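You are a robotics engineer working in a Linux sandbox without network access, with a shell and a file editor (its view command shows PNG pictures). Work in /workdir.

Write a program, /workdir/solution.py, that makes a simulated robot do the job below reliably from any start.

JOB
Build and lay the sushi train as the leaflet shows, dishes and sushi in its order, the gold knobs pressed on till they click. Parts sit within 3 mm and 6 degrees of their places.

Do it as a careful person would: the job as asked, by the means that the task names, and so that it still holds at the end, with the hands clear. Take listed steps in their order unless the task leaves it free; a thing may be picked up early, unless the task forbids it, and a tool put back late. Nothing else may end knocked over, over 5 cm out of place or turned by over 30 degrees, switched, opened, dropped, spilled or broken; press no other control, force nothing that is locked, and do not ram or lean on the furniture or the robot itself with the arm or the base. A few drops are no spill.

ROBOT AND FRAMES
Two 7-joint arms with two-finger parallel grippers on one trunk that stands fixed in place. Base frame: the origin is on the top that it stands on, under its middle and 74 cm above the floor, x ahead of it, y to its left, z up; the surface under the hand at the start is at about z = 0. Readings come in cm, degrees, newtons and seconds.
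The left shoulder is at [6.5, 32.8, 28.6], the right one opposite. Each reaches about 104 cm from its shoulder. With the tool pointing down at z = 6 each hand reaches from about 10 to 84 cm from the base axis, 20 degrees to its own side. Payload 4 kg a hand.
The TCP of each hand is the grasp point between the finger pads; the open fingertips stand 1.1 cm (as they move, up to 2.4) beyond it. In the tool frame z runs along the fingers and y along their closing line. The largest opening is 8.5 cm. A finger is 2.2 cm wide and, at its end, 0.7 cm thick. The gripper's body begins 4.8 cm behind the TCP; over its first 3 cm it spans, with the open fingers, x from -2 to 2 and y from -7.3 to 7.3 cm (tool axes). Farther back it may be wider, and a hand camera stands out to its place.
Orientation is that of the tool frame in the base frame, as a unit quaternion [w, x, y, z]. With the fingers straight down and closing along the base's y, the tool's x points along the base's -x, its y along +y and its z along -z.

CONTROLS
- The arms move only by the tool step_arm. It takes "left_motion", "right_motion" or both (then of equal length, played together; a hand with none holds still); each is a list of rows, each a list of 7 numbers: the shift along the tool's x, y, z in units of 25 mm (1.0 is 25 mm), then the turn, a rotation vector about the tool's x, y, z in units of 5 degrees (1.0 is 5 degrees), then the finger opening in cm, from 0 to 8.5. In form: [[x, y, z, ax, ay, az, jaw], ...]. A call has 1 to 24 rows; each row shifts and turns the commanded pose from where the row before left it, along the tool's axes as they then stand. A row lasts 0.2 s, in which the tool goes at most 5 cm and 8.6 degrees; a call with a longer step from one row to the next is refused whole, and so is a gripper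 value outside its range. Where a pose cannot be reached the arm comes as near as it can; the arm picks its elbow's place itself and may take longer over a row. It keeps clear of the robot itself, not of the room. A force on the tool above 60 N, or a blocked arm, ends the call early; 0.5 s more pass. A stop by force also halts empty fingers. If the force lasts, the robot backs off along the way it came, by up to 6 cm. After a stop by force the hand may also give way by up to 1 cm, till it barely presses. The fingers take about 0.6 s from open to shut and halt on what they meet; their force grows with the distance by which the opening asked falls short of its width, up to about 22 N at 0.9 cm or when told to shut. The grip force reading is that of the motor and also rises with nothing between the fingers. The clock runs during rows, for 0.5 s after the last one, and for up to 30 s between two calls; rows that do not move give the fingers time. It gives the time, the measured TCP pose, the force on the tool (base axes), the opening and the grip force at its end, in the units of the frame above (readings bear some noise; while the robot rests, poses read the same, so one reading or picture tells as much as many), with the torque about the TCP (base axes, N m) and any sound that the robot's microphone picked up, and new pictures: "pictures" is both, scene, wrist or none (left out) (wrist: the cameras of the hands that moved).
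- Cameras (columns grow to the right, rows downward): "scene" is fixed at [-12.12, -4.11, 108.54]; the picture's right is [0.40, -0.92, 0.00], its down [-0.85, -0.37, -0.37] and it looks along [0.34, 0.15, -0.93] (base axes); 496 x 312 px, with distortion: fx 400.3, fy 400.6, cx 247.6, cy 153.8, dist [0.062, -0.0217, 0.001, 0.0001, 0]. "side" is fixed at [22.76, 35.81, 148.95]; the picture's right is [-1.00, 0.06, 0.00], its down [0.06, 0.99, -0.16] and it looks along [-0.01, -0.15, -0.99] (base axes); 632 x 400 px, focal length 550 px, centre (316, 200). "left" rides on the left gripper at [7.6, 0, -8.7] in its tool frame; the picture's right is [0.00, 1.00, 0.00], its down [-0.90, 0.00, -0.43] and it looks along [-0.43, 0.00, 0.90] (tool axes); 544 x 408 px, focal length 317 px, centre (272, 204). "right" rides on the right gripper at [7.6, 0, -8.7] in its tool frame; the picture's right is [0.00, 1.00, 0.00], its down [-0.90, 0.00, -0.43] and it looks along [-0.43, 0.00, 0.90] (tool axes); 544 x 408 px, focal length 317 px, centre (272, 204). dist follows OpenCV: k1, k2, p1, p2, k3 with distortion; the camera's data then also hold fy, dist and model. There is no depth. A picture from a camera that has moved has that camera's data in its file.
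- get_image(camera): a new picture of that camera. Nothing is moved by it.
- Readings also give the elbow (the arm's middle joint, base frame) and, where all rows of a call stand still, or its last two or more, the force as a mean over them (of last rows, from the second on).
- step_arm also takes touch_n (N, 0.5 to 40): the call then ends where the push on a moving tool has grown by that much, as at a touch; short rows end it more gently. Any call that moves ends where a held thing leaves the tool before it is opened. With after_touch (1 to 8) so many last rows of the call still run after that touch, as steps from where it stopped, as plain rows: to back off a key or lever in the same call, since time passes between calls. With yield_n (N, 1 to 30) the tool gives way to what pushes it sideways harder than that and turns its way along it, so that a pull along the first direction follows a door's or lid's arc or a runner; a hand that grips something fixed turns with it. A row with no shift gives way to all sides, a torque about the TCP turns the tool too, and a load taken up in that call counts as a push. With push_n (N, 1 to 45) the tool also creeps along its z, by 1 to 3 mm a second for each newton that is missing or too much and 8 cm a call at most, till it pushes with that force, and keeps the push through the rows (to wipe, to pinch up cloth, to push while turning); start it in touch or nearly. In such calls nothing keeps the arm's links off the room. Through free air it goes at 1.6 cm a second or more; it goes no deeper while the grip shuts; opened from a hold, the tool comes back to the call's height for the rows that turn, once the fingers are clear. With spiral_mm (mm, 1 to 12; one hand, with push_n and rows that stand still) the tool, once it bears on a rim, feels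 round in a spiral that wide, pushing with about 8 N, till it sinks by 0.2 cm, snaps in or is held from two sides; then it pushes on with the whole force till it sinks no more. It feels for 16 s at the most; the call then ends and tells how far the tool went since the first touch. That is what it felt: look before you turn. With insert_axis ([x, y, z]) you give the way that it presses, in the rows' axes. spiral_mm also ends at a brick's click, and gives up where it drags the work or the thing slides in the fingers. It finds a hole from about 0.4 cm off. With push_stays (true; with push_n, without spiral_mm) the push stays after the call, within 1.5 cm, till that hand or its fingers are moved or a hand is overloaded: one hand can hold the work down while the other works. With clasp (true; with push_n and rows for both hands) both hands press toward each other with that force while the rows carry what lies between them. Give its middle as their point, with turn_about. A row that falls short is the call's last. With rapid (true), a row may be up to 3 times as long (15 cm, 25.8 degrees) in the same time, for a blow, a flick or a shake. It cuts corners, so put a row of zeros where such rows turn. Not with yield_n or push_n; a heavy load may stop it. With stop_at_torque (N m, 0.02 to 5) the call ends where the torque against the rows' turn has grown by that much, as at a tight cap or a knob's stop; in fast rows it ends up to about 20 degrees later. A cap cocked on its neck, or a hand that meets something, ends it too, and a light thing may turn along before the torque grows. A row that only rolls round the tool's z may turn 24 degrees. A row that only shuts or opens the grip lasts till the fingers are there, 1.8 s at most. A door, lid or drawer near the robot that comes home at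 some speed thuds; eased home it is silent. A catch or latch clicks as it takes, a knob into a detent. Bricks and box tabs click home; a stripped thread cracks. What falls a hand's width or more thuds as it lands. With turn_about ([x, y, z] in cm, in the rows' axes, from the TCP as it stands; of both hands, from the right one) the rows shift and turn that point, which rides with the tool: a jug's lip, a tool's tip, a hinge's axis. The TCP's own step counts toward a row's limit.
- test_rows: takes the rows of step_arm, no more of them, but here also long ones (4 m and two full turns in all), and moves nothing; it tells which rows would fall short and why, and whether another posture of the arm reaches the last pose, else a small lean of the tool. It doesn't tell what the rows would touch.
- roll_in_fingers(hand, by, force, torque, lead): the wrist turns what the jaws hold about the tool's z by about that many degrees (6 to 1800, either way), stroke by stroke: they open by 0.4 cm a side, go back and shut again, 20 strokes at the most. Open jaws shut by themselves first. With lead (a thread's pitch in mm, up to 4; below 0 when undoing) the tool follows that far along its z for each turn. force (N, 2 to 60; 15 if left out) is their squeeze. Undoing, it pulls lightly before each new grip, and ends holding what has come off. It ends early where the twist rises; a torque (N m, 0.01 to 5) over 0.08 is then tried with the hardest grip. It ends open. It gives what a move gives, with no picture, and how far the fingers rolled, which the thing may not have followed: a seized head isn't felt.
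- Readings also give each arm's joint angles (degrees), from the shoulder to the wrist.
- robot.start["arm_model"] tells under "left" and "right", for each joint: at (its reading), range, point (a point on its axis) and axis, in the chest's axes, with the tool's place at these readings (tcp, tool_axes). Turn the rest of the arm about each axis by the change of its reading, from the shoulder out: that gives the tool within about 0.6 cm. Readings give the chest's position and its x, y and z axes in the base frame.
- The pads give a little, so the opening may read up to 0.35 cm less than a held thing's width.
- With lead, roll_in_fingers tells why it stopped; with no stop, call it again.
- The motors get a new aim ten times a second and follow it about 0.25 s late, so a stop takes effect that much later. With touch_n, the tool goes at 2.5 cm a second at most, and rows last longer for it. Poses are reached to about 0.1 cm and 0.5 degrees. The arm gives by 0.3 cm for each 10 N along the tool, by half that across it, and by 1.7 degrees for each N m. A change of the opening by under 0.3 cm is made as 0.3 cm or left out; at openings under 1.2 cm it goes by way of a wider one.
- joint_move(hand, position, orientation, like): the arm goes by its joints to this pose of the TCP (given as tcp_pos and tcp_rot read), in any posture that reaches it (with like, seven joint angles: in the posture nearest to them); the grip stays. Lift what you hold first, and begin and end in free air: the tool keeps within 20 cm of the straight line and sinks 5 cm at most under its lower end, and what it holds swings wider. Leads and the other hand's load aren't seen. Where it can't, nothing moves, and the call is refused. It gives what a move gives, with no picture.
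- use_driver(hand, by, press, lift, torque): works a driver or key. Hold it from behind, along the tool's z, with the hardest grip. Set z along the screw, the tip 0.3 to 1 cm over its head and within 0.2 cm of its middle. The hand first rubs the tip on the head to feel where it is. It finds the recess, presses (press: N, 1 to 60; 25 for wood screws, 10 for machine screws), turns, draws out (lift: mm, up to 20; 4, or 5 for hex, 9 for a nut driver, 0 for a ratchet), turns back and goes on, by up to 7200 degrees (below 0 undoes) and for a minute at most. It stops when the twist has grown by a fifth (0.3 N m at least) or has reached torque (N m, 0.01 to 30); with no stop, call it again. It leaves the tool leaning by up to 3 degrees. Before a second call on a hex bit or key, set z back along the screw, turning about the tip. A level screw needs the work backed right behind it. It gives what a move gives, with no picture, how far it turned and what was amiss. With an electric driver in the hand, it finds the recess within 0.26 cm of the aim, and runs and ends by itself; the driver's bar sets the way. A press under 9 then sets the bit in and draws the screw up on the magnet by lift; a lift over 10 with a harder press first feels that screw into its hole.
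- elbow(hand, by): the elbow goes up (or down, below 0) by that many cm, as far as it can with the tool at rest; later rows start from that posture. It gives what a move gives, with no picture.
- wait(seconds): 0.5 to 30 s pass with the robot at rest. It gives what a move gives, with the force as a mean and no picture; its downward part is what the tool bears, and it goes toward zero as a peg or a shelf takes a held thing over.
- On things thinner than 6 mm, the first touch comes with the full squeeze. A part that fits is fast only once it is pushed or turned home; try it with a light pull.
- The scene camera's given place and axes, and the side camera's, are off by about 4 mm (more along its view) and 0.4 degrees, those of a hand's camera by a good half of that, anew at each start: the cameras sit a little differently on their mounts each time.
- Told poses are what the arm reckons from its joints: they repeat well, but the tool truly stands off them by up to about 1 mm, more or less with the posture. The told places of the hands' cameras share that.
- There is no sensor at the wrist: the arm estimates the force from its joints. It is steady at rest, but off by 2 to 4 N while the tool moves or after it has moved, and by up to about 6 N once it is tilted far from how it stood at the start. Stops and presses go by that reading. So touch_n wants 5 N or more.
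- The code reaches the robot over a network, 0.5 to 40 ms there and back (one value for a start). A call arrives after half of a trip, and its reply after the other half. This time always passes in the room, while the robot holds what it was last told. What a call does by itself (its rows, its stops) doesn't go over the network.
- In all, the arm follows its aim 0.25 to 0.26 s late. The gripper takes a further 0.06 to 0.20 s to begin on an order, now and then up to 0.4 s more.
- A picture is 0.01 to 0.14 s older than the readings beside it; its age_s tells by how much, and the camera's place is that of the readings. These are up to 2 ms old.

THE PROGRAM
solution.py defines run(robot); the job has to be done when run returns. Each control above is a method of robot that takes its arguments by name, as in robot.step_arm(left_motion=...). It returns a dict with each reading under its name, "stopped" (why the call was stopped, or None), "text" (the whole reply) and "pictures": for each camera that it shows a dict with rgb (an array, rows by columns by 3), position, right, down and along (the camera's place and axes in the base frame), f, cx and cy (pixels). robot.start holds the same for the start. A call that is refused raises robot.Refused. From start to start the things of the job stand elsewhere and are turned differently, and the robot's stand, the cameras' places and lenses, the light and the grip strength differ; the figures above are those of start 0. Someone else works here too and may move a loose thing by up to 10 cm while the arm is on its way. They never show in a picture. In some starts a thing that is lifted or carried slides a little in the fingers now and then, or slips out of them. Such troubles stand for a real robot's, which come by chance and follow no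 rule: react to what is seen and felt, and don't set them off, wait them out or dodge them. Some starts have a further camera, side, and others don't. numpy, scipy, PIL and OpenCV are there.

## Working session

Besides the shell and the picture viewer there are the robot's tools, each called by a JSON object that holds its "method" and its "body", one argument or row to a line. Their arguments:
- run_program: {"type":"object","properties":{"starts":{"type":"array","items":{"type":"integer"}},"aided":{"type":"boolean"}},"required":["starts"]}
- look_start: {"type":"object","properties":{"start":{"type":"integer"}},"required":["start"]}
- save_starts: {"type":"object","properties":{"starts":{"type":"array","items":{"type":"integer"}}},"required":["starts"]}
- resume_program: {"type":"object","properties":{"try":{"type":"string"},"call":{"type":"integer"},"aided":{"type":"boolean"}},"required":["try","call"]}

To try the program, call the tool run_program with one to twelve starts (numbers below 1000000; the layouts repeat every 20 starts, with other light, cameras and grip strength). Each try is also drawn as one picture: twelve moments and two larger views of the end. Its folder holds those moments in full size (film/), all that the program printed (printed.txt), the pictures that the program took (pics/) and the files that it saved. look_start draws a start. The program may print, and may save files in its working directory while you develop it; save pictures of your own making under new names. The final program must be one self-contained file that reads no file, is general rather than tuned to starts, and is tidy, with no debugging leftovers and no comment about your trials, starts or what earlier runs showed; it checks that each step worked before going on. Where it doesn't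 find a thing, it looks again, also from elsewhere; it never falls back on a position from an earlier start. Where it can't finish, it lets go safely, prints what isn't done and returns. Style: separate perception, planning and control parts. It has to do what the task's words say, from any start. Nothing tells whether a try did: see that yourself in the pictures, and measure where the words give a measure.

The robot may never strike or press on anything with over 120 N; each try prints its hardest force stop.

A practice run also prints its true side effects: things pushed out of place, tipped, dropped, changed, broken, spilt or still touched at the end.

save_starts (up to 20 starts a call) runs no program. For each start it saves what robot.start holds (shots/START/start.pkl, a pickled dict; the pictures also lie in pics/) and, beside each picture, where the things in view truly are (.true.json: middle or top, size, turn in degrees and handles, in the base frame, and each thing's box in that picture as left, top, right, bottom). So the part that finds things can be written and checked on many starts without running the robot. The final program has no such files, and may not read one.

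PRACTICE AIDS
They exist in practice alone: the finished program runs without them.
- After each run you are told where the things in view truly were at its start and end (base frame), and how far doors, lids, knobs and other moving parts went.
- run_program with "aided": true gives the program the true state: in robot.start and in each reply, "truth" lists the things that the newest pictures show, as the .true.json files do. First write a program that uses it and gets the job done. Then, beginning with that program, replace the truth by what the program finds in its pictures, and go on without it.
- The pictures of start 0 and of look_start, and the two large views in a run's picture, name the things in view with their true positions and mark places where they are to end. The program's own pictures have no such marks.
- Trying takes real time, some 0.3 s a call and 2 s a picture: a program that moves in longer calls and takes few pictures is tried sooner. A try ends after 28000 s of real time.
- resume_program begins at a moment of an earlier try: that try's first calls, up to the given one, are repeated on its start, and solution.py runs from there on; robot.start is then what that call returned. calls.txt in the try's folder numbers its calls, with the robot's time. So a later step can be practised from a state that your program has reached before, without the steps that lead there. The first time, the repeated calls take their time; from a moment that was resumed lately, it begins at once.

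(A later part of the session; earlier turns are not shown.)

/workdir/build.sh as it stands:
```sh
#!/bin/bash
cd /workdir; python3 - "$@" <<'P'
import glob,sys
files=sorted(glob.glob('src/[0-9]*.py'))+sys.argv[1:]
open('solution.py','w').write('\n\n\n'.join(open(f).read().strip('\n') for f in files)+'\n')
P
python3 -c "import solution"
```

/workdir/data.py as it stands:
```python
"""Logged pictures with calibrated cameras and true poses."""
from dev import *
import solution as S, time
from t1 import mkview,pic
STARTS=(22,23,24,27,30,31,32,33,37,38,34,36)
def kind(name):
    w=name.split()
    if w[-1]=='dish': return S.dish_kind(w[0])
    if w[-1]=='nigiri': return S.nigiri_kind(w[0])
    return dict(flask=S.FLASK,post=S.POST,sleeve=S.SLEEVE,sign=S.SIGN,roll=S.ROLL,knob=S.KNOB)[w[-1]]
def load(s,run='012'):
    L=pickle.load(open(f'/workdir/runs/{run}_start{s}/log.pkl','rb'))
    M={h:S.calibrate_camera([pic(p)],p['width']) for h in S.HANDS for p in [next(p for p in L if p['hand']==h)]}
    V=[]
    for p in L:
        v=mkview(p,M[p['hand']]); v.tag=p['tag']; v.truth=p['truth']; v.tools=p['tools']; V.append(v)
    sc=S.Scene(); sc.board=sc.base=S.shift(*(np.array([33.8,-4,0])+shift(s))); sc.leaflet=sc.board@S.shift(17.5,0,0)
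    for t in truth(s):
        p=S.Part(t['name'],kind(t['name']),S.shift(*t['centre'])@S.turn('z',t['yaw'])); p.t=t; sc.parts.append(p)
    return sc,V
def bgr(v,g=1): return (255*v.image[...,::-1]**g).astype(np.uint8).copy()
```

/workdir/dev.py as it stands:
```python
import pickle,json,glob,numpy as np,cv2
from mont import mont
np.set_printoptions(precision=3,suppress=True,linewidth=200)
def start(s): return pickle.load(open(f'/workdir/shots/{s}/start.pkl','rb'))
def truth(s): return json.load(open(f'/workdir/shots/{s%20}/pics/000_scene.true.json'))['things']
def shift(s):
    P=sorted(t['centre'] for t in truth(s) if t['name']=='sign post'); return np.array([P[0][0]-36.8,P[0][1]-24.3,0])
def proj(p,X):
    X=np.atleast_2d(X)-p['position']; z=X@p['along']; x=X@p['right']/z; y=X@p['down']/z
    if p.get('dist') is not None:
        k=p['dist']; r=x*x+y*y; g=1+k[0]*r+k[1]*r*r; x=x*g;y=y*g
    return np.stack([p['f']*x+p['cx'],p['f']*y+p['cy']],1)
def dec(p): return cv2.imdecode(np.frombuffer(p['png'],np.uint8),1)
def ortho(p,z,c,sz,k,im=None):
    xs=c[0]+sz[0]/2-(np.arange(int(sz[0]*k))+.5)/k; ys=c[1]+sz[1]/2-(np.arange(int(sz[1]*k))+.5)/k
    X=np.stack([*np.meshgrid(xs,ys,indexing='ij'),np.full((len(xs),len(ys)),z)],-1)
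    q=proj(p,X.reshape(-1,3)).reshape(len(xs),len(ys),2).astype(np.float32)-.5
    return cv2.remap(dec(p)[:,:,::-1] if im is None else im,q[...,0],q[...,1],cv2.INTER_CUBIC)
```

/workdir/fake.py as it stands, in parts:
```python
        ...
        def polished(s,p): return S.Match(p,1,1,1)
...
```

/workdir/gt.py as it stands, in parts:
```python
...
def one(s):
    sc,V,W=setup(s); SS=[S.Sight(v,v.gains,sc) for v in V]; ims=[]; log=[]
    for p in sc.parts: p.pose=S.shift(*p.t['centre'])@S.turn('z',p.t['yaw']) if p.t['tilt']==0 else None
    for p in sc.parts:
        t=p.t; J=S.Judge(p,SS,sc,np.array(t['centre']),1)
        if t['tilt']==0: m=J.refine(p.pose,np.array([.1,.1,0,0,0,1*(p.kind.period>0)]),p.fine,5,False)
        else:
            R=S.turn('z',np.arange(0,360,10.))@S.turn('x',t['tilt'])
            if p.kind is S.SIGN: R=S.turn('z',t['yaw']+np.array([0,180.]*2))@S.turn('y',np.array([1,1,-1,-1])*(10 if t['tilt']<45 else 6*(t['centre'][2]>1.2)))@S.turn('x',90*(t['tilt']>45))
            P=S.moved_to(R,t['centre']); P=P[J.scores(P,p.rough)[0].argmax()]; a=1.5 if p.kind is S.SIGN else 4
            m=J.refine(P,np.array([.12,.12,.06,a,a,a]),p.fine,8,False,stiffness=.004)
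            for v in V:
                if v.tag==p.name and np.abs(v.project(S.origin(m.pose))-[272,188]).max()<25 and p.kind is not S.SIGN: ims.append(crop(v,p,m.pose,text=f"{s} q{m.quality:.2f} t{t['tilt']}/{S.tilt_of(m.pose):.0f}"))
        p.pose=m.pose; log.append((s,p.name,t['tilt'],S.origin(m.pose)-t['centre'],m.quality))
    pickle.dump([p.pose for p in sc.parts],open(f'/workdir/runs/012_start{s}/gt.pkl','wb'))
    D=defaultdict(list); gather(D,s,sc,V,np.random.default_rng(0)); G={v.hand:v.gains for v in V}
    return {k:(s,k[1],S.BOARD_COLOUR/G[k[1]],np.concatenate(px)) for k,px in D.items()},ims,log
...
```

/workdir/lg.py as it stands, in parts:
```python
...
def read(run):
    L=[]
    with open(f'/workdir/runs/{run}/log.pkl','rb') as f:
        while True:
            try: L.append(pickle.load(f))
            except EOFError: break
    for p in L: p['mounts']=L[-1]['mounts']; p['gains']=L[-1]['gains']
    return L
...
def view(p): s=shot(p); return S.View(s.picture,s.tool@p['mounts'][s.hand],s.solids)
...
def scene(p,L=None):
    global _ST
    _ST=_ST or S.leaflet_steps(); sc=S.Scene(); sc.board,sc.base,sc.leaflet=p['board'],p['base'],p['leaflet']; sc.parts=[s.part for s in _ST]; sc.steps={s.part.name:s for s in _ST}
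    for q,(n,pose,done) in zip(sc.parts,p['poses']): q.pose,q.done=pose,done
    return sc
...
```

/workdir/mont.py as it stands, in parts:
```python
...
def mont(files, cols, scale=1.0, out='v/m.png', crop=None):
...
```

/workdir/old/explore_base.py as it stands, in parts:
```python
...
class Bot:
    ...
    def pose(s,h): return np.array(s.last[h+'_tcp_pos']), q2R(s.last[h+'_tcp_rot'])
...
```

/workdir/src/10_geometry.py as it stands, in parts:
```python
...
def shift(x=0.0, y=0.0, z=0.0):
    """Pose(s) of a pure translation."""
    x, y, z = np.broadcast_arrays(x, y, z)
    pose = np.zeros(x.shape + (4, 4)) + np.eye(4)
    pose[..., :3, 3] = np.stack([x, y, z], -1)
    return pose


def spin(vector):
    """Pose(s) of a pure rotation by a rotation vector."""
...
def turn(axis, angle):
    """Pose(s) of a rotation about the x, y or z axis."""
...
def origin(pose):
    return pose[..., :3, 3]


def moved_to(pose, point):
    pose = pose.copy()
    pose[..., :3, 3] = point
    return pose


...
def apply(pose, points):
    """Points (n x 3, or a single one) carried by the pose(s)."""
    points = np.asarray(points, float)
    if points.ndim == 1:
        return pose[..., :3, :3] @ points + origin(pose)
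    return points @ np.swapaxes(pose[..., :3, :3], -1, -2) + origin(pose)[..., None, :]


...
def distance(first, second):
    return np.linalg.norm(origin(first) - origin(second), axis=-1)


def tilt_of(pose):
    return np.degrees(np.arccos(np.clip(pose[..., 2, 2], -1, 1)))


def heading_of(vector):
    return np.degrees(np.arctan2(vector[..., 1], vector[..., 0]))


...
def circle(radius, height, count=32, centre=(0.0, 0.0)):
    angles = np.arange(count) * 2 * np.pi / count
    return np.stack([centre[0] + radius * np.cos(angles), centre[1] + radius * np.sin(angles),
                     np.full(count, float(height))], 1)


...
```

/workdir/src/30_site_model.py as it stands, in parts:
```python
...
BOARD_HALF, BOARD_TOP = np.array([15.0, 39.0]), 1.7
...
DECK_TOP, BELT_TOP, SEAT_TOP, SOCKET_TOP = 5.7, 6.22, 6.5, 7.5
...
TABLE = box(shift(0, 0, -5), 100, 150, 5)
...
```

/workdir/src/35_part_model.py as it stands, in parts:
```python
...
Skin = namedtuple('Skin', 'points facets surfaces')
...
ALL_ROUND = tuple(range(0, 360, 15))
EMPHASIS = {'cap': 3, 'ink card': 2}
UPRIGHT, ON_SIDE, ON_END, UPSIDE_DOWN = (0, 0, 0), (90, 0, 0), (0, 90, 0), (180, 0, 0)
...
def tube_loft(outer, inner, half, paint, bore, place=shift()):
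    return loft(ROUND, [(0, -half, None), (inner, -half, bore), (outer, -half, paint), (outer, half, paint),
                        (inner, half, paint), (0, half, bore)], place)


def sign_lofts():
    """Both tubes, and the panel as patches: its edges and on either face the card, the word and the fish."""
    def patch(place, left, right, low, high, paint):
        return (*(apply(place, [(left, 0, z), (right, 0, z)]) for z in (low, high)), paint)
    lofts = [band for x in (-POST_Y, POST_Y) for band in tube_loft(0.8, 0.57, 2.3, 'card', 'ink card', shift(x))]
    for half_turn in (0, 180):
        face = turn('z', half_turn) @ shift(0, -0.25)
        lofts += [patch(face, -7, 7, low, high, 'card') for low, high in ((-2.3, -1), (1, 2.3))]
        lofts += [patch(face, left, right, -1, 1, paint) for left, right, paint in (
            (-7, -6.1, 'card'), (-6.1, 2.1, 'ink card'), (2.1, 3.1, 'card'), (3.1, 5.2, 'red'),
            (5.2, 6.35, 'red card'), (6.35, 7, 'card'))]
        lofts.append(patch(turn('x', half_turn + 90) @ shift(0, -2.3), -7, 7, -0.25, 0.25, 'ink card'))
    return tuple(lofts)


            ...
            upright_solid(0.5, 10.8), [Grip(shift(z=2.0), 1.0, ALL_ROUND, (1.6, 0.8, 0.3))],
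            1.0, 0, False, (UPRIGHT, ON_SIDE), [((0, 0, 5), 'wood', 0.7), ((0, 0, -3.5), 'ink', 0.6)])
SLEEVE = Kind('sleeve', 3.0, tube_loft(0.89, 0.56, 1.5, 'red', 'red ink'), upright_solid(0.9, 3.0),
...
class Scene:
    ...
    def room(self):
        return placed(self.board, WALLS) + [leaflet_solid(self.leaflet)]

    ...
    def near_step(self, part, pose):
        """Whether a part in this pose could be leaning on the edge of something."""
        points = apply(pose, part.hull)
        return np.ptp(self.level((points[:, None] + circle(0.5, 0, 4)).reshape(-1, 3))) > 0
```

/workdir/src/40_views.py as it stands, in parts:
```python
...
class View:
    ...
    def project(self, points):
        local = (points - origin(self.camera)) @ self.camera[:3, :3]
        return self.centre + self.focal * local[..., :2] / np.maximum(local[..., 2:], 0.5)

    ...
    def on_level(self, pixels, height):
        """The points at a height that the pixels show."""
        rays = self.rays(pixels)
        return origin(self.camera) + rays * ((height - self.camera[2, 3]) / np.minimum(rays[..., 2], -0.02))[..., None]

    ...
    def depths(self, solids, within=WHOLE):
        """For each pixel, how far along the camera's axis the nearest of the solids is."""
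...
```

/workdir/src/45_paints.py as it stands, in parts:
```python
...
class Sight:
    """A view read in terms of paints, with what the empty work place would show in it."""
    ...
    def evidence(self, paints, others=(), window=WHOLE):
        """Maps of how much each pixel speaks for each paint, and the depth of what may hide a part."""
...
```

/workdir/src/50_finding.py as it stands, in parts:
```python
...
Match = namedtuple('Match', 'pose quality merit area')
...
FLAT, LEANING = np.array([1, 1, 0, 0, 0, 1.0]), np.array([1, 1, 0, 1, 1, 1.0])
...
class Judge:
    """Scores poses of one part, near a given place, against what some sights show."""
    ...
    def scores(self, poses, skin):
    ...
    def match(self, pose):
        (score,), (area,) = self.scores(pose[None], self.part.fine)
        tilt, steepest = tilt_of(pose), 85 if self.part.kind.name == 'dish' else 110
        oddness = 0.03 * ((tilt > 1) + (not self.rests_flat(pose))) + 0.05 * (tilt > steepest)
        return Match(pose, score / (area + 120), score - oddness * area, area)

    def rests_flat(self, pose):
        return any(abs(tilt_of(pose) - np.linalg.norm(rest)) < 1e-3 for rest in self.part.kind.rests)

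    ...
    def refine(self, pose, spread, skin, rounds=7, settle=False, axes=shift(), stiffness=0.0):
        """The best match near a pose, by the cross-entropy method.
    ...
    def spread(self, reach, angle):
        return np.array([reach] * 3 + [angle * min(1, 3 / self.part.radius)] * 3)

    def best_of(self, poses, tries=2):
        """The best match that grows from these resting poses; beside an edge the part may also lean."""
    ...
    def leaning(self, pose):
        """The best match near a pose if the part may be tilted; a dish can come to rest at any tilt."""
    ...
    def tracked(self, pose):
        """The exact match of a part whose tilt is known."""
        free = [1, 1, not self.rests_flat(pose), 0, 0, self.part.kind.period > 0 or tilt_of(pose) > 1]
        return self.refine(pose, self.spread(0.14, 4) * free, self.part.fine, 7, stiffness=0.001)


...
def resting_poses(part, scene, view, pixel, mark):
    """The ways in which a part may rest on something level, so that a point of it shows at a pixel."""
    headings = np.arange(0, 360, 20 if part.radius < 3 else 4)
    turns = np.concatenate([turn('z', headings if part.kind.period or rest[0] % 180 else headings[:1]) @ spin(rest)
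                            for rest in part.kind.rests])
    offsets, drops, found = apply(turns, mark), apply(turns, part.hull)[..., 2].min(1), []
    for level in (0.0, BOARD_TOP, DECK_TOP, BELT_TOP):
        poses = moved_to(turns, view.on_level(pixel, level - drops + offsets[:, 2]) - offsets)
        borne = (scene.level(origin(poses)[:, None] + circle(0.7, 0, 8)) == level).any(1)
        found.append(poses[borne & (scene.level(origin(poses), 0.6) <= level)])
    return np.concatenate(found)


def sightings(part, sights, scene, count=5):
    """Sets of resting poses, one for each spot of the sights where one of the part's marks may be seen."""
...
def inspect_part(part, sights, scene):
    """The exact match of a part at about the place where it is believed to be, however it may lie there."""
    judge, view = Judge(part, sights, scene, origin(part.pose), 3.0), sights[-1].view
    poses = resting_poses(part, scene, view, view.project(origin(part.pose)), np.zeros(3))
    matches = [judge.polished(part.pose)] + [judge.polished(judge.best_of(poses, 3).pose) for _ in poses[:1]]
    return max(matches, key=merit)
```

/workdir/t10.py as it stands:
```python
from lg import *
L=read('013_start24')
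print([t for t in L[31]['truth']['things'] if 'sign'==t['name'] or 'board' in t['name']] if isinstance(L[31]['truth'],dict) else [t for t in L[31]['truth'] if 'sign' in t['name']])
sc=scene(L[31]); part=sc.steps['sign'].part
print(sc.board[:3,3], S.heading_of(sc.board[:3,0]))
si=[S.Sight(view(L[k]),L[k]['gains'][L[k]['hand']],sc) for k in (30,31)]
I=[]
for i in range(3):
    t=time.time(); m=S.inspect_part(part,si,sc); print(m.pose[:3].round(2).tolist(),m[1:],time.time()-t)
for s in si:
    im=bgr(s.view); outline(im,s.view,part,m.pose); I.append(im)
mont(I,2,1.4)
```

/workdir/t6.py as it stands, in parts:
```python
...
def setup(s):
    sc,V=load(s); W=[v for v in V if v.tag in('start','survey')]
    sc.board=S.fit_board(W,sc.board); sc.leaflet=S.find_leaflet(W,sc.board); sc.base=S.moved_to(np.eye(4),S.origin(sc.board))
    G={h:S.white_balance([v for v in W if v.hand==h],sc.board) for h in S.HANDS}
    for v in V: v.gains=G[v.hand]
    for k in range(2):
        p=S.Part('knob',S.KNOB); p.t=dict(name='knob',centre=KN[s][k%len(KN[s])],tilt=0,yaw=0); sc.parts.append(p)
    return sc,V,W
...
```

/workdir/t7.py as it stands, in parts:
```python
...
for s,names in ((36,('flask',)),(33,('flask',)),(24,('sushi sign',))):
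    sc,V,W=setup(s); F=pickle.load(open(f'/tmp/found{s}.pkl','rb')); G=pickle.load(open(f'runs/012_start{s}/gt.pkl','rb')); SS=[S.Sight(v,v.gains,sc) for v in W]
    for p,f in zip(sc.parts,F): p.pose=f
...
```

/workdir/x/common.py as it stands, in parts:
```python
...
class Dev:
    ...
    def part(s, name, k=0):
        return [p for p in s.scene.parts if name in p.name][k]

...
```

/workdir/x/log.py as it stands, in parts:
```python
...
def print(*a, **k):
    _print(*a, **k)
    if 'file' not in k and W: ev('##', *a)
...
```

View /workdir/v/m.png

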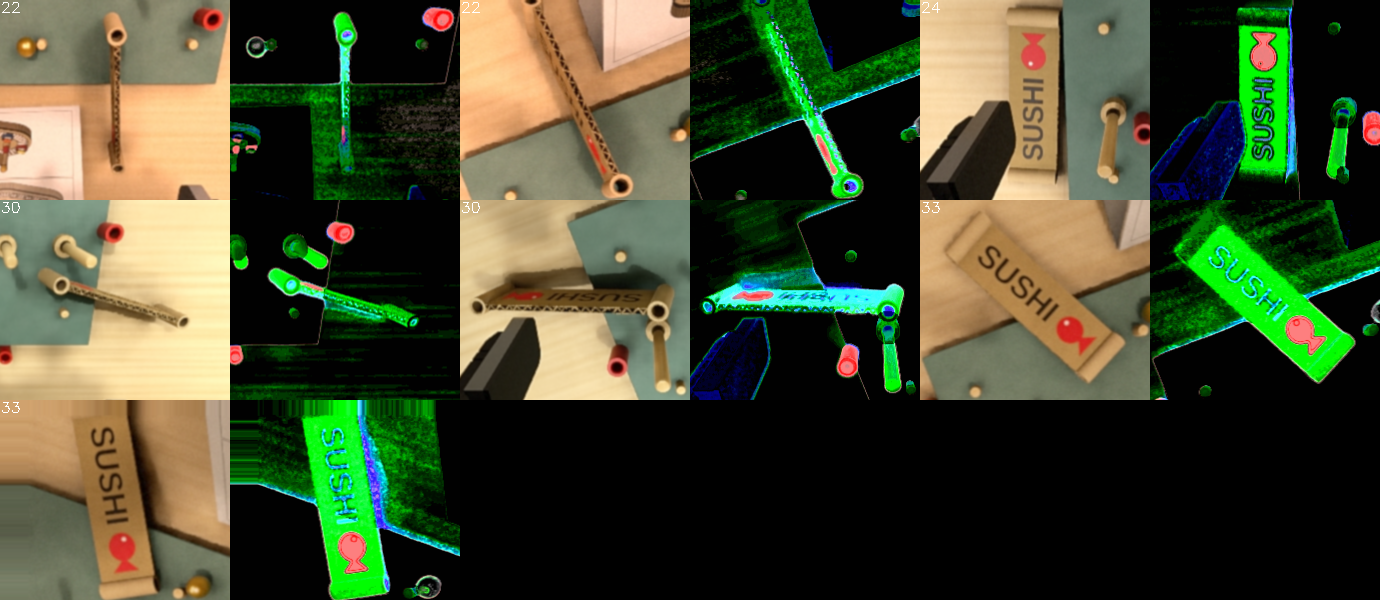

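```bash
cd /workdir && export OMP_NUM_THREADS=1 OPENBLAS_NUM_THREADS=1 && python3 - <<'E'
import re
def sub(f,a,b,n=1):
    s=open(f).read(); assert a in s,(f,a); open(f,'w').write(s.replace(a,b,n))
f='src/35_part_model.py'
sub(f,"tube_loft(0.8, 0.57, 2.3, 'card', 'ink card', shift(x))","tube_loft(0.8, 0.57, 2.3, 'card wood', 'ink card', shift(x))")
sub(f,"(-6.1, 2.1, 'ink card'), (2.1, 3.1, 'card'), (3.1, 5.2, 'red'),\n            (5.2, 6.35, 'red card')","(-6.1, 2.1, 'black ink card'), (2.1, 3.2, 'card'), (3.2, 5.2, 'red'),\n            (5.2, 6.35, 'red card')")
sub(f,"EMPHASIS = {'cap': 3, 'ink card': 2}","EMPHASIS = {'cap': 3, 'ink card': 2, 'black ink card': 1.5}")
sub(f,"1.0, 0, False, (UPRIGHT, ON_SIDE), [((0, 0, 5), 'wood'","1.0, 0, False, (UPRIGHT, ON_END), [((0, 0, 5), 'wood'")
f='src/50_finding.py'
sub(f,'''    """The ways in which a part may rest on something level, so that a point of it shows at a pixel."""
    headings = np.arange(0, 360, 20 if part.radius < 3 else 4)
    turns = np.concatenate([turn('z', headings if part.kind.period or rest[0] % 180 else headings[:1]) @ spin(rest)
                            for rest in part.kind.rests])
    offsets, drops, found = apply(turns, mark), apply(turns, part.hull)[..., 2].min(1), []
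    for level in (0.0, BOARD_TOP, DECK_TOP, BELT_TOP):
        poses = moved_to(turns, view.on_level(pixel, level - drops + offsets[:, 2]) - offsets)
        borne = (scene.level(origin(poses)[:, None] + circle(0.7, 0, 8)) == level).any(1)
        found.append(poses[borne & (scene.level(origin(poses), 0.6) <= level)])
    return np.concatenate(found)
''','''    """The ways in which a part may rest, so that a point of it shows at a pixel; a long one may slope over an edge."""
    headings = np.arange(0, 360, 20 if part.radius < 3 else 4)
    found = []
    for rest, slope in product(part.kind.rests, (0,) if part.radius < 3 else (0, -8, 8)):
        turns = turn('z', headings if part.kind.period or np.linalg.norm(rest) % 180 else headings[:1])
        turns = turns @ turn('y', slope) @ spin(rest)
        offsets, drop = apply(turns, mark), apply(turns[0], part.hull)[:, 2].min()
        for level in (0.0, BOARD_TOP, DECK_TOP, BELT_TOP):
            poses = moved_to(turns, view.on_level(pixel, level - drop + offsets[:, 2]) - offsets)
            if slope:
                low, high = scene.level(apply(poses, np.outer((1, -1), spin(rest)[0, :3]) * slope * part.radius / 9)).T
                found.append(poses[(low == level) & (high > level)])
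            else:
                borne = (scene.level(origin(poses)[:, None] + circle(0.7, 0, 8)) == level).any(1)
                found.append(poses[borne & (scene.level(origin(poses), 0.6) <= level)])
    return np.concatenate(found)
''')
E
./build.sh && time python3 t6.py 22 24 30 32 33 27 && python3 t9.py 22 24 30 32 33 27 | grep -e sign; python3 t10.py
```

```text
22 5s 
24 7s slip-on sushi sign q0.38 d[ 0.4 -0.6  1.6] tilt90-9 yaw-3; green footed dish q0.72 d[0.  0.1 0.7] tilt33+46 yaw+0
30 5s egg nigiri q0.73 d[-0.2  0.1  0.2] tilt0+14 yaw+1; black footed dish q0.62 d[-0.1 -0.1  0.6] tilt34+41 yaw+0
32 5s 
33 5s carrot nigiri q0.71 d[-0.2  0.   0.2] tilt0+16 yaw+1
27 4s 
30 slip-on sushi sign n2 q0.26 d[ 0.04 -0.02 -0.12] tilt11 a2 y0
('sign', False) 1 [0.   0.09 0.   0.   0.08 0.12]
('sign', True) 5 [0.12 0.08 0.09 1.52 0.42 0.32]
[{'name': 'sign post', 'centre': [28.8, 3.2, 11.1], 'size': [1.0, 1.0, 10.8], 'yaw': -89.0, 'tilt': 0, 'foot_top_z': [5.7, 16.5]}, {'name': 'sign post', 'centre': [28.8, 18.8, 11.1], 'size': [1.0, 1.0, 10.8], 'yaw': -105.0, 'tilt': 0, 'foot_top_z': [5.7, 16.5]}, {'name': 'slip-on sushi sign', 'centre': [32.3, 53.2, 0.8], 'size': [17.2, 1.6, 4.6], 'yaw': 177.0, 'tilt': 90, 'foot_top_z': [0.0, 1.6]}]
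[28.875 11.049 -0.   ] 0.06653838768218982
[[-0.99, -0.14, 0.03, 32.41], [0.03, 0.0, 1.0, 53.32], [-0.14, 0.99, 0.0, 1.88]] (np.float64(0.3651326362985421), np.float64(14627.358697916667), np.float64(43515.734375)) 0.15810799598693848
[[-0.99, -0.14, 0.04, 33.04], [0.04, 0.01, 1.0, 53.18], [-0.14, 0.99, 0.0, 1.88]] (np.float64(0.37762513716027424), np.float64(14459.71150390625), np.float64(41465.345703125)) 0.14992690086364746
[[-0.99, -0.14, 0.05, 33.37], [0.05, 0.01, 1.0, 53.08], [-0.14, 0.99, 0.0, 1.88]] (np.float64(0.38534066262655714), np.float64(14359.902721354167), np.float64(40281.51953125)) 0.14850163459777832
real	0m19.674s
user	0m36.444s
sys	0m1.144s
```

```bash
cd /workdir && export OMP_NUM_THREADS=1 OPENBLAS_NUM_THREADS=1 && cat > t15.py <<'E'
from lg import *
L=read('013_start24'); sc=scene(L[31]); part=sc.steps['sign'].part
si=[S.Sight(view(L[k]),L[k]['gains'][L[k]['hand']],sc) for k in (30,31)]
P=S.shift(32.3,53.2,.8)@S.turn('z',177)@S.turn('x',90)
J=S.Judge(part,si,sc,S.origin(P),3)
xs=np.arange(-1.5,1.6,.3)
print(xs); print(J.scores(P@S.shift(xs),part.fine)[0].round()); print(J.scores(P@S.shift(xs),part.rough)[0].round()); print(J.match(P)[1:])
for n,s in enumerate(part.surfaces):
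    sk=S.Skin(*(a[part.fine.surfaces==n] for a in part.fine)); print(s,*(x.round() for x in J.scores(P@S.shift(xs),sk)[:1]),J.scores(P[None],sk)[1].round())
I=[]
for s in si:
    (a,b,c),_=s.evidence(['card wood','black ink','red']); I.append(np.uint8(np.dstack([b,a,c])*42+127))
mont(I,2,1.2)
E
python3 t15.py
```

```text
[-1.5 -1.2 -0.9 -0.6 -0.3  0.   0.3  0.6  0.9  1.2  1.5]
[19346. 20016. 20210. 20318. 20502. 20599. 19492. 17955. 16284. 14639. 13125.]
[19998. 19543. 19813. 20419. 20310. 20934. 19595. 18059. 16499. 13891. 13394.]
(np.float64(0.508046549080864), np.float64(19386.407220052082), np.float64(40425.857421875))
black ink card [5831. 6104. 6264. 6307. 6246. 6266. 6631. 6961. 7329. 7338. 6947.] [11429.]
card [ 9919. 10328. 10923. 11907. 13062. 13975. 13930. 13233. 12111. 11191. 10682.] [17448.]
card wood [ 2954.  2692.  1956.   839.  -282. -1349. -2618. -3370. -3891. -4262. -4574.] [7184.]
ink card [593. 569. 517. 531. 540. 603. 574. 453. 325. 225. 215.] [2419.]
red [ 257.  435.  472.  527.  671.  790.  670.  349.   25. -288. -619.] [1280.]
red card [-208. -112.   78.  208.  265.  314.  306.  330.  385.  434.  475.] [665.]
```

View /workdir/v/m.png

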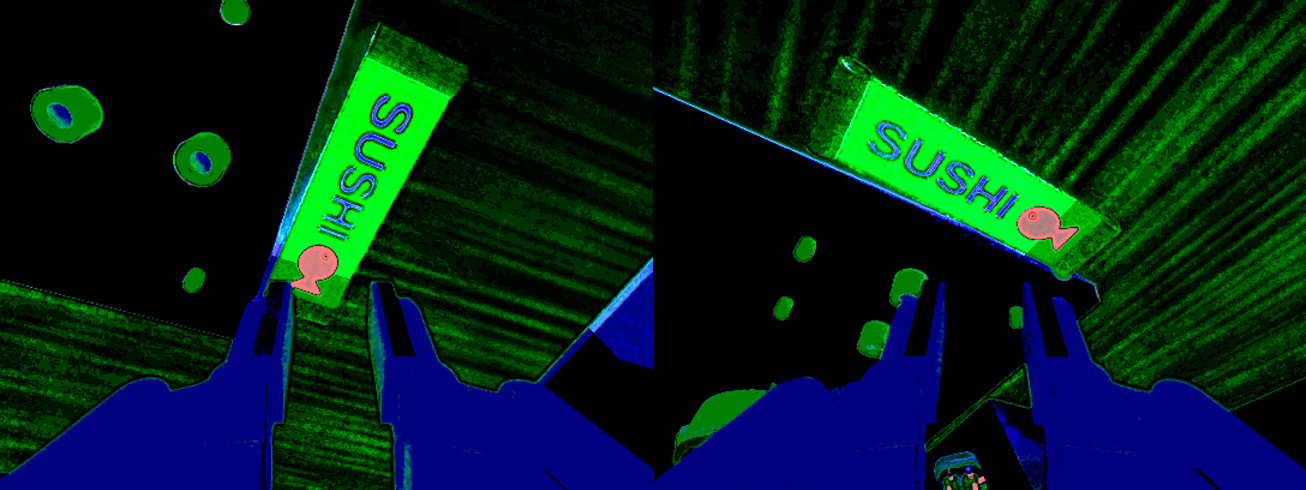

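```bash
cd /workdir && export OMP_NUM_THREADS=1 OPENBLAS_NUM_THREADS=1 && cat > ed.py <<'E'
def sub(f,a,b,n=1):
    import glob
    f=glob.glob(f'/workdir/src/{f}*')[0] if f[0].isdigit() else f
    s=open(f).read(); assert a in s,(f,a); open(f,'w').write(s.replace(a,b,n))
E
python3 - <<'E'
from ed import sub
sub('35',"'card wood', 'ink card'","'card table', 'ink card'")
sub('45',"""        room, robot = view.depths(scene.room()), view.depths(view.robot_solids)
""","""        room, robot = view.depths(scene.room()), view.depths(view.robot_solids)
        room[room > view.depths([TABLE]) + 1.5] = np.inf
""")
sub('50','''    def best_of(self, poses, tries=2):
        """The best match that grows from these resting poses; beside an edge the part may also lean."""
        scores = self.scores(poses, self.part.rough)[0]
        starts = [np.where(tilt_of(poses) < 1, scores, -np.inf).argmax()]
        for _ in range(tries):
            starts.append(scores.argmax())
            differences = np.abs(poses - poses[starts[-1]])
            scores[(differences[:, :3, 2].max(1) < 0.7) & (differences[:, :3, 3].max(1) < 1.2)] = -np.inf
        matches = [self.refine(poses[k], self.spread(0.4, 15) * FLAT, self.part.rough, 5) for k in set(starts)]
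''','''    def best_of(self, poses, tries=2):
        """The best match that grows from these resting poses; beside an edge the part may also lean."""
        scores = self.scores(poses, self.part.rough)[0]
        plain = [np.abs(tilt_of(poses) - tilt) + 9 * (np.abs(poses[:, 2, 0]) % 1 > 0.01) < 1 for tilt in (0, 90)]
        starts = [np.where(group, scores, -np.inf).argmax() for group in plain[:1 + (self.part.radius > 3)]]
        for _ in range(tries):
            starts.append(scores.argmax())
            differences = np.abs(poses - poses[starts[-1]])
            scores[(differences[:, :3, 2].max(1) < 0.7) & (differences[:, :3, 3].max(1) < 1.2)] = -np.inf
        matches = [self.refine(poses[k], self.spread(0.4, 15) * FLAT, self.part.rough, 5) for k in set(starts)]
''')
E
./build.sh && python3 t15.py | head -4 && python3 t10.py | tail -3; python3 t6.py 22 24 30 32 33 27 && python3 t9.py 22 24 30 32 33 27 | grep -e sign
```

```text
[-1.5 -1.2 -0.9 -0.6 -0.3  0.   0.3  0.6  0.9  1.2  1.5]
[21535. 22254. 22646. 23156. 23852. 24471. 24141. 23244. 22117. 20894. 19646.]
[22188. 21849. 22241. 23251. 23645. 24877. 24238. 23419. 22432. 20282. 19862.]
(np.float64(0.6035501822243869), np.float64(23258.683912760418), np.float64(40425.857421875))
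[[1.0, -0.01, -0.05, 32.09], [-0.05, -0.01, -1.0, 53.15], [0.01, 1.0, -0.01, 0.89]] (np.float64(0.4786346775582194), np.float64(18153.41380208333), np.float64(40335.6640625)) 0.2846207618713379
[[-0.99, -0.14, -0.0, 31.93], [-0.0, -0.0, 1.0, 53.47], [-0.14, 0.99, 0.0, 1.88]] (np.float64(0.4353428855847441), np.float64(18402.395416666666), np.float64(45270.6953125)) 0.17493271827697754
[[-0.99, -0.14, 0.01, 31.88], [0.01, 0.0, 1.0, 53.41], [-0.14, 0.99, 0.0, 1.88]] (np.float64(0.4344230517514343), np.float64(18360.9610546875), np.float64(45271.48046875)) 0.17582440376281738
22 5s 
24 7s egg nigiri q0.79 d[-0.1  0.1  0.2] tilt0+12 yaw-0
30 5s egg nigiri q0.71 d[-0.2  0.1  0.3] tilt0+15 yaw+3; black footed dish q0.62 d[-0.  -0.1  0.6] tilt34+41 yaw+0
32 4s 
33 6s carrot nigiri q0.72 d[-0.2  0.   0.2] tilt0+16 yaw+1
27 4s 
('sign', False) 1 [0.03 0.06 0.   0.   0.   0.14]
('sign', True) 5 [0.1  0.09 0.08 0.93 0.38 0.31]
```

```bash
cd /workdir && export OMP_NUM_THREADS=1 OPENBLAS_NUM_THREADS=1 && python3 - <<'E'
from ed import sub
sub('50','''        plain = [np.abs(tilt_of(poses) - tilt) + 9 * (np.abs(poses[:, 2, 0]) % 1 > 0.01) < 1 for tilt in (0, 90)]
        starts = [np.where(group, scores, -np.inf).argmax() for group in plain[:1 + (self.part.radius > 3)]]
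''','''        starts = [np.where(group, scores, -np.inf).argmax() for group in (tilt_of(poses) < 1, self.rests_flat(poses))]
''')
sub('50','''        return any(abs(tilt_of(pose) - np.linalg.norm(rest)) < 1e-3 for rest in self.part.kind.rests)
''','''        """Whether the pose(s) are ways to rest on something level."""
        ups = np.abs(spin(self.part.kind.rests)[:, 2, :3])
        if self.part.kind.period:
            return (np.abs(pose[..., 2, :3]) @ ups.T > 1 - 1e-8).any(-1)
        return (np.abs(tilt_of(pose)[..., None] - np.linalg.norm(self.part.kind.rests, axis=1)) < 1e-2).any(-1)
''')
sub('50','''    poses = resting_poses(part, scene, view, view.project(origin(part.pose)), np.zeros(3))
    matches = [judge.polished(part.pose)] + [judge.polished(judge.best_of(poses, 3).pose) for _ in poses[:1]]
    return max(matches, key=merit)
''','''    groups = [resting_poses(part, scene, view, view.project(origin(part.pose)), np.zeros(3))]
    groups += sightings(part, sights, scene, 3) if part.radius > 3 else []
    groups = [poses[distance(poses, part.pose) < 3] for poses in groups]
    starts = [part.pose] + [judge.best_of(poses, 3).pose for poses in groups if len(poses)]
    return max(map(judge.polished, starts), key=merit)
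''')
E
./build.sh && python3 t10.py | tail -3; python3 t6.py && python3 t9.py
```

```text
[[-0.99, -0.1, 0.01, 32.83], [0.01, 0.01, 1.0, 53.34], [-0.1, 1.0, -0.0, 1.6]] (np.float64(0.4912623815289083), np.float64(19274.63959635417), np.float64(41658.91015625)) 0.3754243850708008
[[1.0, -0.01, -0.05, 32.11], [-0.05, 0.0, -1.0, 53.14], [0.01, 1.0, 0.0, 0.88]] (np.float64(0.4782007552804833), np.float64(18112.348782552082), np.float64(40283.208984375)) 0.3504006862640381
[[-0.99, -0.11, 0.01, 32.3], [0.01, 0.0, 1.0, 53.4], [-0.11, 0.99, -0.0, 1.64]] (np.float64(0.48377654911749124), np.float64(19730.978001302083), np.float64(43353.771484375)) 0.35314488410949707
22 5s 
23 5s 
24 6s slip-on sushi sign q0.41 d[ 0.  -0.4  1.3] tilt90-8 yaw-2; egg nigiri q0.79 d[-0.1  0.1  0.2] tilt0+13 yaw-0; green footed dish q0.72 d[-0.   0.1  0.7] tilt33+48 yaw+0
27 4s 
30 5s egg nigiri q0.71 d[-0.2  0.1  0.3] tilt0+15 yaw+2; black footed dish q0.63 d[-0.1 -0.2  0.6] tilt34+42 yaw+0
31 4s 
32 5s 
33 6s 
37 4s mini soy flask q0.52 d[ 15.2 -58.8   0.3] tilt0+61 yaw+0; egg nigiri NONE
38 5s egg nigiri q0.64 d[-0.   0.1  0.2] tilt90-17 yaw-3
34 6s egg nigiri q0.65 d[-0.1  0.   0.3] tilt0+16 yaw-2
36 6s 
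30 red footed dish n2 q0.90 d[ 0.03 -0.02 -0.01] tilt67 a6 y0; black footed dish n2 q0.75 d[ 0.02  0.12 -0.04] tilt34 a6 y0
31 cucumber nigiri n2 q0.64 d[-0.01 -0.1   0.06] tilt90 a5 y1
32 black footed dish n1 q0.85 d[0.2  0.04 0.1 ] tilt0 a11 y0
37 mini soy flask n1 q0.00 d[ 15.17 -58.9    0.32] tilt0 a63 y0
38 egg nigiri n2 q0.79 d[-0.02 -0.06  0.12] tilt90 a13 y4
34 egg nigiri n1 q0.76 d[ 0.07 -0.07  0.29] tilt0 a9 y9; blue footed dish n2 q0.74 d[-0.1  -0.02  0.01] tilt73 a8 y0
('dish', False) 25 [0.05 0.05 0.05 2.17 0.   0.07]
('dish', True) 14 [0.07 0.06 0.06 3.52 0.   0.18]
('flask', False) 3 [ 8.77 34.04  0.19 36.23  0.    0.07]
('flask', True) 3 [0.12 0.06 0.03 3.44 0.   0.31]
('nigiri', False) 24 [0.06 0.05 0.06 1.88 2.3  0.06]
('nigiri', True) 4 [0.02 0.1  0.05 7.22 2.66 0.14]
('post', False) 11 [0.07 0.04 0.   0.   0.   0.12]
('roll', False) 2 [0.05 0.04 0.05 0.   0.   0.06]
('roll', True) 2 [0.04 0.07 0.03 2.77 0.   0.11]
('sign', False) 7 [0.07 0.06 0.   0.   0.13 0.38]
('sign', True) 5 [0.1  0.08 0.09 1.92 0.28 1.01]
('sleeve', False) 7 [0.05 0.06 0.   0.   0.   0.07]
('sleeve', True) 6 [0.1  0.03 0.01 1.   0.   0.23]
```

```bash
cd /workdir && export OMP_NUM_THREADS=1 OPENBLAS_NUM_THREADS=1 && cat > t16.py <<'E'
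from lg import *
L=read('013_start24'); sc=scene(L[31]); part=sc.steps['sign'].part
si=[S.Sight(view(L[k]),L[k]['gains'][L[k]['hand']],sc) for k in (30,31)]
print(part.pose)
J=S.Judge(part,si,sc,S.origin(part.pose),3)
for poses in S.sightings(part,si,sc,3):
    sco=J.scores(poses,part.rough)[0]; k=sco.argmax(); f=np.where(J.rests_flat(poses),sco,-1e9).argmax()
    print(len(poses),poses[k,:3,3],round(S.tilt_of(poses[k])),sco[k].round(),'flat',poses[f,:3,3],S.heading_of(poses[f,:3,0]),sco[f].round(), J.best_of(poses,3)[1:3])
E
python3 t16.py
```

```text
[[-1.    -0.027  0.01  33.08 ]
 [ 0.028 -0.837  0.546 52.409]
 [-0.006  0.546  0.838  2.411]
 [ 0.     0.     0.     1.   ]]
301 [27.229 53.278  0.8  ] 90 7670.0 flat [27.229 53.278  0.8  ] -4.0000000000000195 7670.0 (np.float64(0.237689882163664), np.float64(9615.88568359375))
315 [32.428 53.07   0.8  ] 90 17348.0 flat [32.428 53.07   0.8  ] 0.0 17348.0 (np.float64(0.47901549455570147), np.float64(18112.727272135417))
```

```bash
cd /workdir && export OMP_NUM_THREADS=1 OPENBLAS_NUM_THREADS=1 && python3 - <<'E'
from ed import sub
sub('35',"((4.2, 0, 0), 'red', 1.0)","((-4.2, 0, 0), 'red', 1.0)")
E
./build.sh && python3 t10.py | tail -3; python3 t6.py 22 24 30 32 33 27 && python3 t9.py 22 24 30 32 33 27 | grep -e sign
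```

```text
[[-1.0, 0.0, 0.06, 32.19], [0.06, 0.04, 1.0, 53.14], [0.0, 1.0, -0.04, 0.95]] (np.float64(0.606279140912264), np.float64(23826.29873046875), np.float64(41218.818359375)) 0.46447253227233887
[[-1.0, 0.0, 0.05, 32.2], [0.05, 0.04, 1.0, 53.15], [0.0, 1.0, -0.04, 0.95]] (np.float64(0.6056447317299032), np.float64(23811.55329427083), np.float64(41238.76171875)) 0.44248008728027344
[[-1.0, 0.0, 0.06, 32.19], [0.06, 0.02, 1.0, 53.14], [-0.0, 1.0, -0.02, 0.92]] (np.float64(0.6067747910773329), np.float64(23769.1569140625), np.float64(41084.22265625)) 0.4226667881011963
22 6s 
24 8s slip-on sushi sign q0.53 d[ 0.2 -0.3  0.3] tilt90+3 yaw-0
30 5s egg nigiri q0.70 d[-0.2  0.1  0.4] tilt0+15 yaw+3; black footed dish q0.63 d[-0.  -0.1  0.6] tilt34+41 yaw+0
32 5s 
33 6s carrot nigiri q0.73 d[-0.2  0.   0.1] tilt0+14 yaw-0
27 5s 
('sign', False) 1 [0.03 0.05 0.   0.   0.02 0.27]
('sign', True) 5 [0.11 0.09 0.1  1.92 0.53 0.93]
```

```bash
cd /workdir && export OMP_NUM_THREADS=1 OPENBLAS_NUM_THREADS=1 && python3 - <<'E'
from ed import sub
sub('50','''        oddness = 0.03 * ((tilt > 1) + (not self.rests_flat(pose))) + 0.05 * (tilt > steepest)
        return Match(pose, score / (area + 120), score - oddness * area, area)

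    def rests_flat(self, pose):
        """Whether the pose(s) are ways to rest on something level."""
        ups = np.abs(spin(self.part.kind.rests)[:, 2, :3])
        if self.part.kind.period:
            return (np.abs(pose[..., 2, :3]) @ ups.T > 1 - 1e-8).any(-1)
        return (np.abs(tilt_of(pose)[..., None] - np.linalg.norm(self.part.kind.rests, axis=1)) < 1e-2).any(-1)
''','''        oddness = 0.03 * (tilt > 1) + 0.05 * (tilt > steepest)
        if not self.rests_flat(pose):
            oddness += 0.15 if self.slant(pose) < min(17, 33 / self.part.radius) else 0.03
        return Match(pose, score / (area + 120), score - oddness * area, area)

    def slant(self, pose):
        """By how much the pose(s) differ from a way to rest on something level."""
        rests = spin(self.part.kind.rests)
        if self.part.kind.period:
            return np.degrees(np.arccos(np.minimum(np.abs(pose[..., 2, :3] @ rests[:, 2, :3].T).max(-1), 1)))
        return np.abs(tilt_of(pose)[..., None] - tilt_of(rests)).min(-1)

    def rests_flat(self, pose):
        return self.slant(pose) < 0.01
''')
sub('50','''    def best_of(self, poses, tries=2):
        """The best match that grows from these resting poses; beside an edge the part may also lean."""''','''    def grown_from(self, poses, tries=2):
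        """The matches that grow from the best of these resting poses; beside an edge the part may also lean."""''')
sub('50','''        match = max(matches, key=merit)
        if self.scene.near_step(self.part, match.pose) and match.quality > -0.3:
            return max(match, self.leaning(match.pose), key=merit)
        return match
''','''        match = max(matches, key=merit)
        if self.scene.near_step(self.part, match.pose) and match.quality > -0.3:
            matches.append(self.leaning(match.pose))
        return matches
''')
sub('50','''        matches.append(Judge(part, sights, scene, centre, 1.5 + np.abs(places - centre).max()).best_of(poses))
''','''        judge = Judge(part, sights, scene, centre, 1.5 + np.abs(places - centre).max())
        matches.append(max(judge.grown_from(poses), key=merit))
''')
sub('50','''    starts = [part.pose] + [judge.best_of(poses, 3).pose for poses in groups if len(poses)]
    return max(map(judge.polished, starts), key=merit)
''','''    matches = sorted((match for poses in groups if len(poses) for match in judge.grown_from(poses, 3)), key=merit)
    return max(map(judge.polished, [part.pose] + [match.pose for match in matches[-4:]]), key=merit)
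''')
sub('55',"""        return match.area > 150 and match.quality < 0.05 and judge.tracked(part.pose).quality < 0.05
""","""        return match.area > 300 and match.quality < GONE and judge.tracked(part.pose).quality < GONE
""")
sub('55',"CLEAR = 0.38","CLEAR, GONE = 0.38, -0.45")
sub('80',"POST_TOP - 1.45","POST_TOP - 1.2")
E
./build.sh && python3 t10.py | tail -3; python3 t6.py && python3 t9.py
```

```text
[[-1.0, -0.0, 0.06, 32.24], [0.06, -0.0, 1.0, 53.11], [0.0, 1.0, 0.0, 0.8]] (np.float64(0.6113467603795568), np.float64(23610.61699869792), np.float64(40487.462890625)) 0.4310312271118164
[[-1.0, -0.0, 0.06, 32.26], [0.06, -0.0, 1.0, 53.11], [0.0, 1.0, 0.0, 0.8]] (np.float64(0.6123943949720502), np.float64(23625.48026041667), np.float64(40439.9375)) 0.42095446586608887
[[-1.0, -0.0, 0.06, 32.28], [0.06, -0.0, 1.0, 53.12], [0.0, 1.0, 0.0, 0.8]] (np.float64(0.612898659863804), np.float64(23623.91057291667), np.float64(40402.15625)) 0.41578078269958496
22 5s 
23 5s 
24 7s green footed dish q0.72 d[-0.   0.1  0.7] tilt33+48 yaw+0
27 5s 
30 5s black footed dish q0.64 d[-0.1 -0.1  0.7] tilt34+46 yaw+0
31 4s 
32 5s 
33 6s 
37 4s mini soy flask q0.55 d[ 15.  -59.    0.9] tilt0+90 yaw+0; egg nigiri NONE
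38 4s 
34 5s 
36 5s 
30 red footed dish n2 q0.90 d[ 0.03 -0.02  0.01] tilt67 a6 y0; black footed dish n2 q0.75 d[ 0.02  0.13 -0.05] tilt34 a6 y0
31 cucumber nigiri n2 q0.64 d[-0.01 -0.1   0.06] tilt90 a5 y1
33 slip-on sushi sign n2 q0.77 d[ 0.17 -0.3   0.7 ] tilt93 a3 y7
37 mini soy flask n1 q0.00 d[ 14.95 -58.92   0.89] tilt0 a90 y0
34 blue footed dish n2 q0.75 d[-0.1  -0.01  0.02] tilt73 a7 y0
('dish', False) 25 [0.05 0.05 0.05 0.   0.   0.08]
('dish', True) 14 [0.06 0.06 0.07 3.54 0.   0.2 ]
('flask', False) 3 [ 8.65 34.05  0.51 51.96  0.    0.07]
('flask', True) 3 [0.11 0.05 0.03 3.11 0.   0.24]
('nigiri', False) 24 [0.06 0.04 0.   0.   1.4  0.07]
('nigiri', True) 4 [0.04 0.1  0.04 3.38 2.04 0.14]
('post', False) 11 [0.07 0.04 0.   0.   0.   0.11]
('roll', False) 2 [0.04 0.03 0.05 0.   0.   0.07]
('roll', True) 2 [0.04 0.08 0.03 2.77 0.   0.11]
('sign', False) 7 [0.07 0.06 0.   0.   0.16 0.36]
('sign', True) 5 [0.13 0.18 0.32 1.53 3.05 0.87]
('sleeve', False) 7 [0.05 0.06 0.   0.   0.   0.08]
('sleeve', True) 6 [0.1  0.03 0.01 1.08 0.   0.2 ]
```

```bash
cd /workdir && export OMP_NUM_THREADS=1 OPENBLAS_NUM_THREADS=1 && cat > t17.py <<'E'
from gt import *
s=33
sc,V,W=setup(s); F=pickle.load(open(f'/tmp/found{s}.pkl','rb')); G=pickle.load(open(f'runs/012_start{s}/gt.pkl','rb'))
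for p,f in zip(sc.parts,F): p.pose=f
k=[p.kind is S.SIGN for p in sc.parts].index(True); g=G[k]; p=sc.parts[k]
C=[v for v in V if v.tag==p.name and np.abs(v.project(S.origin(g))-[272,188]).max()<25]
si=[S.Sight(v,v.gains,sc) for v in C]; J=S.Judge(p,si,sc,S.origin(g),3)
print(g.round(2),J.match(g)[1:],J.slant(g),p.t); print(p.pose.round(2))
for i in range(3):
    m=S.inspect_part(p,si,sc); print(m.pose[:3].round(2).tolist(),m[1:])
I=[]
for v in C:
    im=bgr(v); 
    for P,col in ((g,(0,255,0)),(m.pose,(255,0,255))):
        for x in (-7.8,7.8):
            for z in (-2.3,2.3): cv2.polylines(im,[np.int32(v.project(S.apply(P,S.circle(.8,z,24,(x,0)))))],True,col,1)
    I.append(im)
mont(I,2,1.2)
E
python3 t17.py
```

```text
[[ 0.88  0.1   0.47 50.24]
 [ 0.47  0.04 -0.88 23.5 ]
 [-0.11  0.99 -0.01  1.8 ]
 [ 0.    0.    0.    1.  ]] (np.float64(0.844201848048076), np.float64(27925.9942578125), np.float64(35481.541015625)) 6.059247983007277 {'name': 'slip-on sushi sign', 'centre': [50.2, 23.6, 1.8], 'size': [17.2, 1.6, 4.6], 'yaw': 28.0, 'tilt': 93, 'foot_top_z': [-0.1, 3.6], 'box': [175, 48, 204, 94]}
[[ 0.88  0.12  0.46 50.3 ]
 [ 0.46 -0.   -0.89 23.43]
 [-0.1   0.99 -0.05  1.83]
 [ 0.    0.    0.    1.  ]]
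[[0.88, 0.12, 0.45, 50.3], [0.46, -0.0, -0.89, 23.42], [-0.1, 0.99, -0.06, 1.88]] (np.float64(0.8390966817762243), np.float64(28228.97147135417), np.float64(36103.708984375))
[[0.91, -0.0, 0.42, 50.4], [0.42, 0.0, -0.91, 23.19], [0.0, 1.0, 0.0, 2.5]] (np.float64(0.7720306973052876), np.float64(28453.565631510417), np.float64(38220.685546875))
[[0.91, -0.0, 0.42, 50.4], [0.42, 0.0, -0.91, 23.2], [0.0, 1.0, 0.0, 2.5]] (np.float64(0.7738312457642188), np.float64(28483.9424609375), np.float64(38168.71484375))
```

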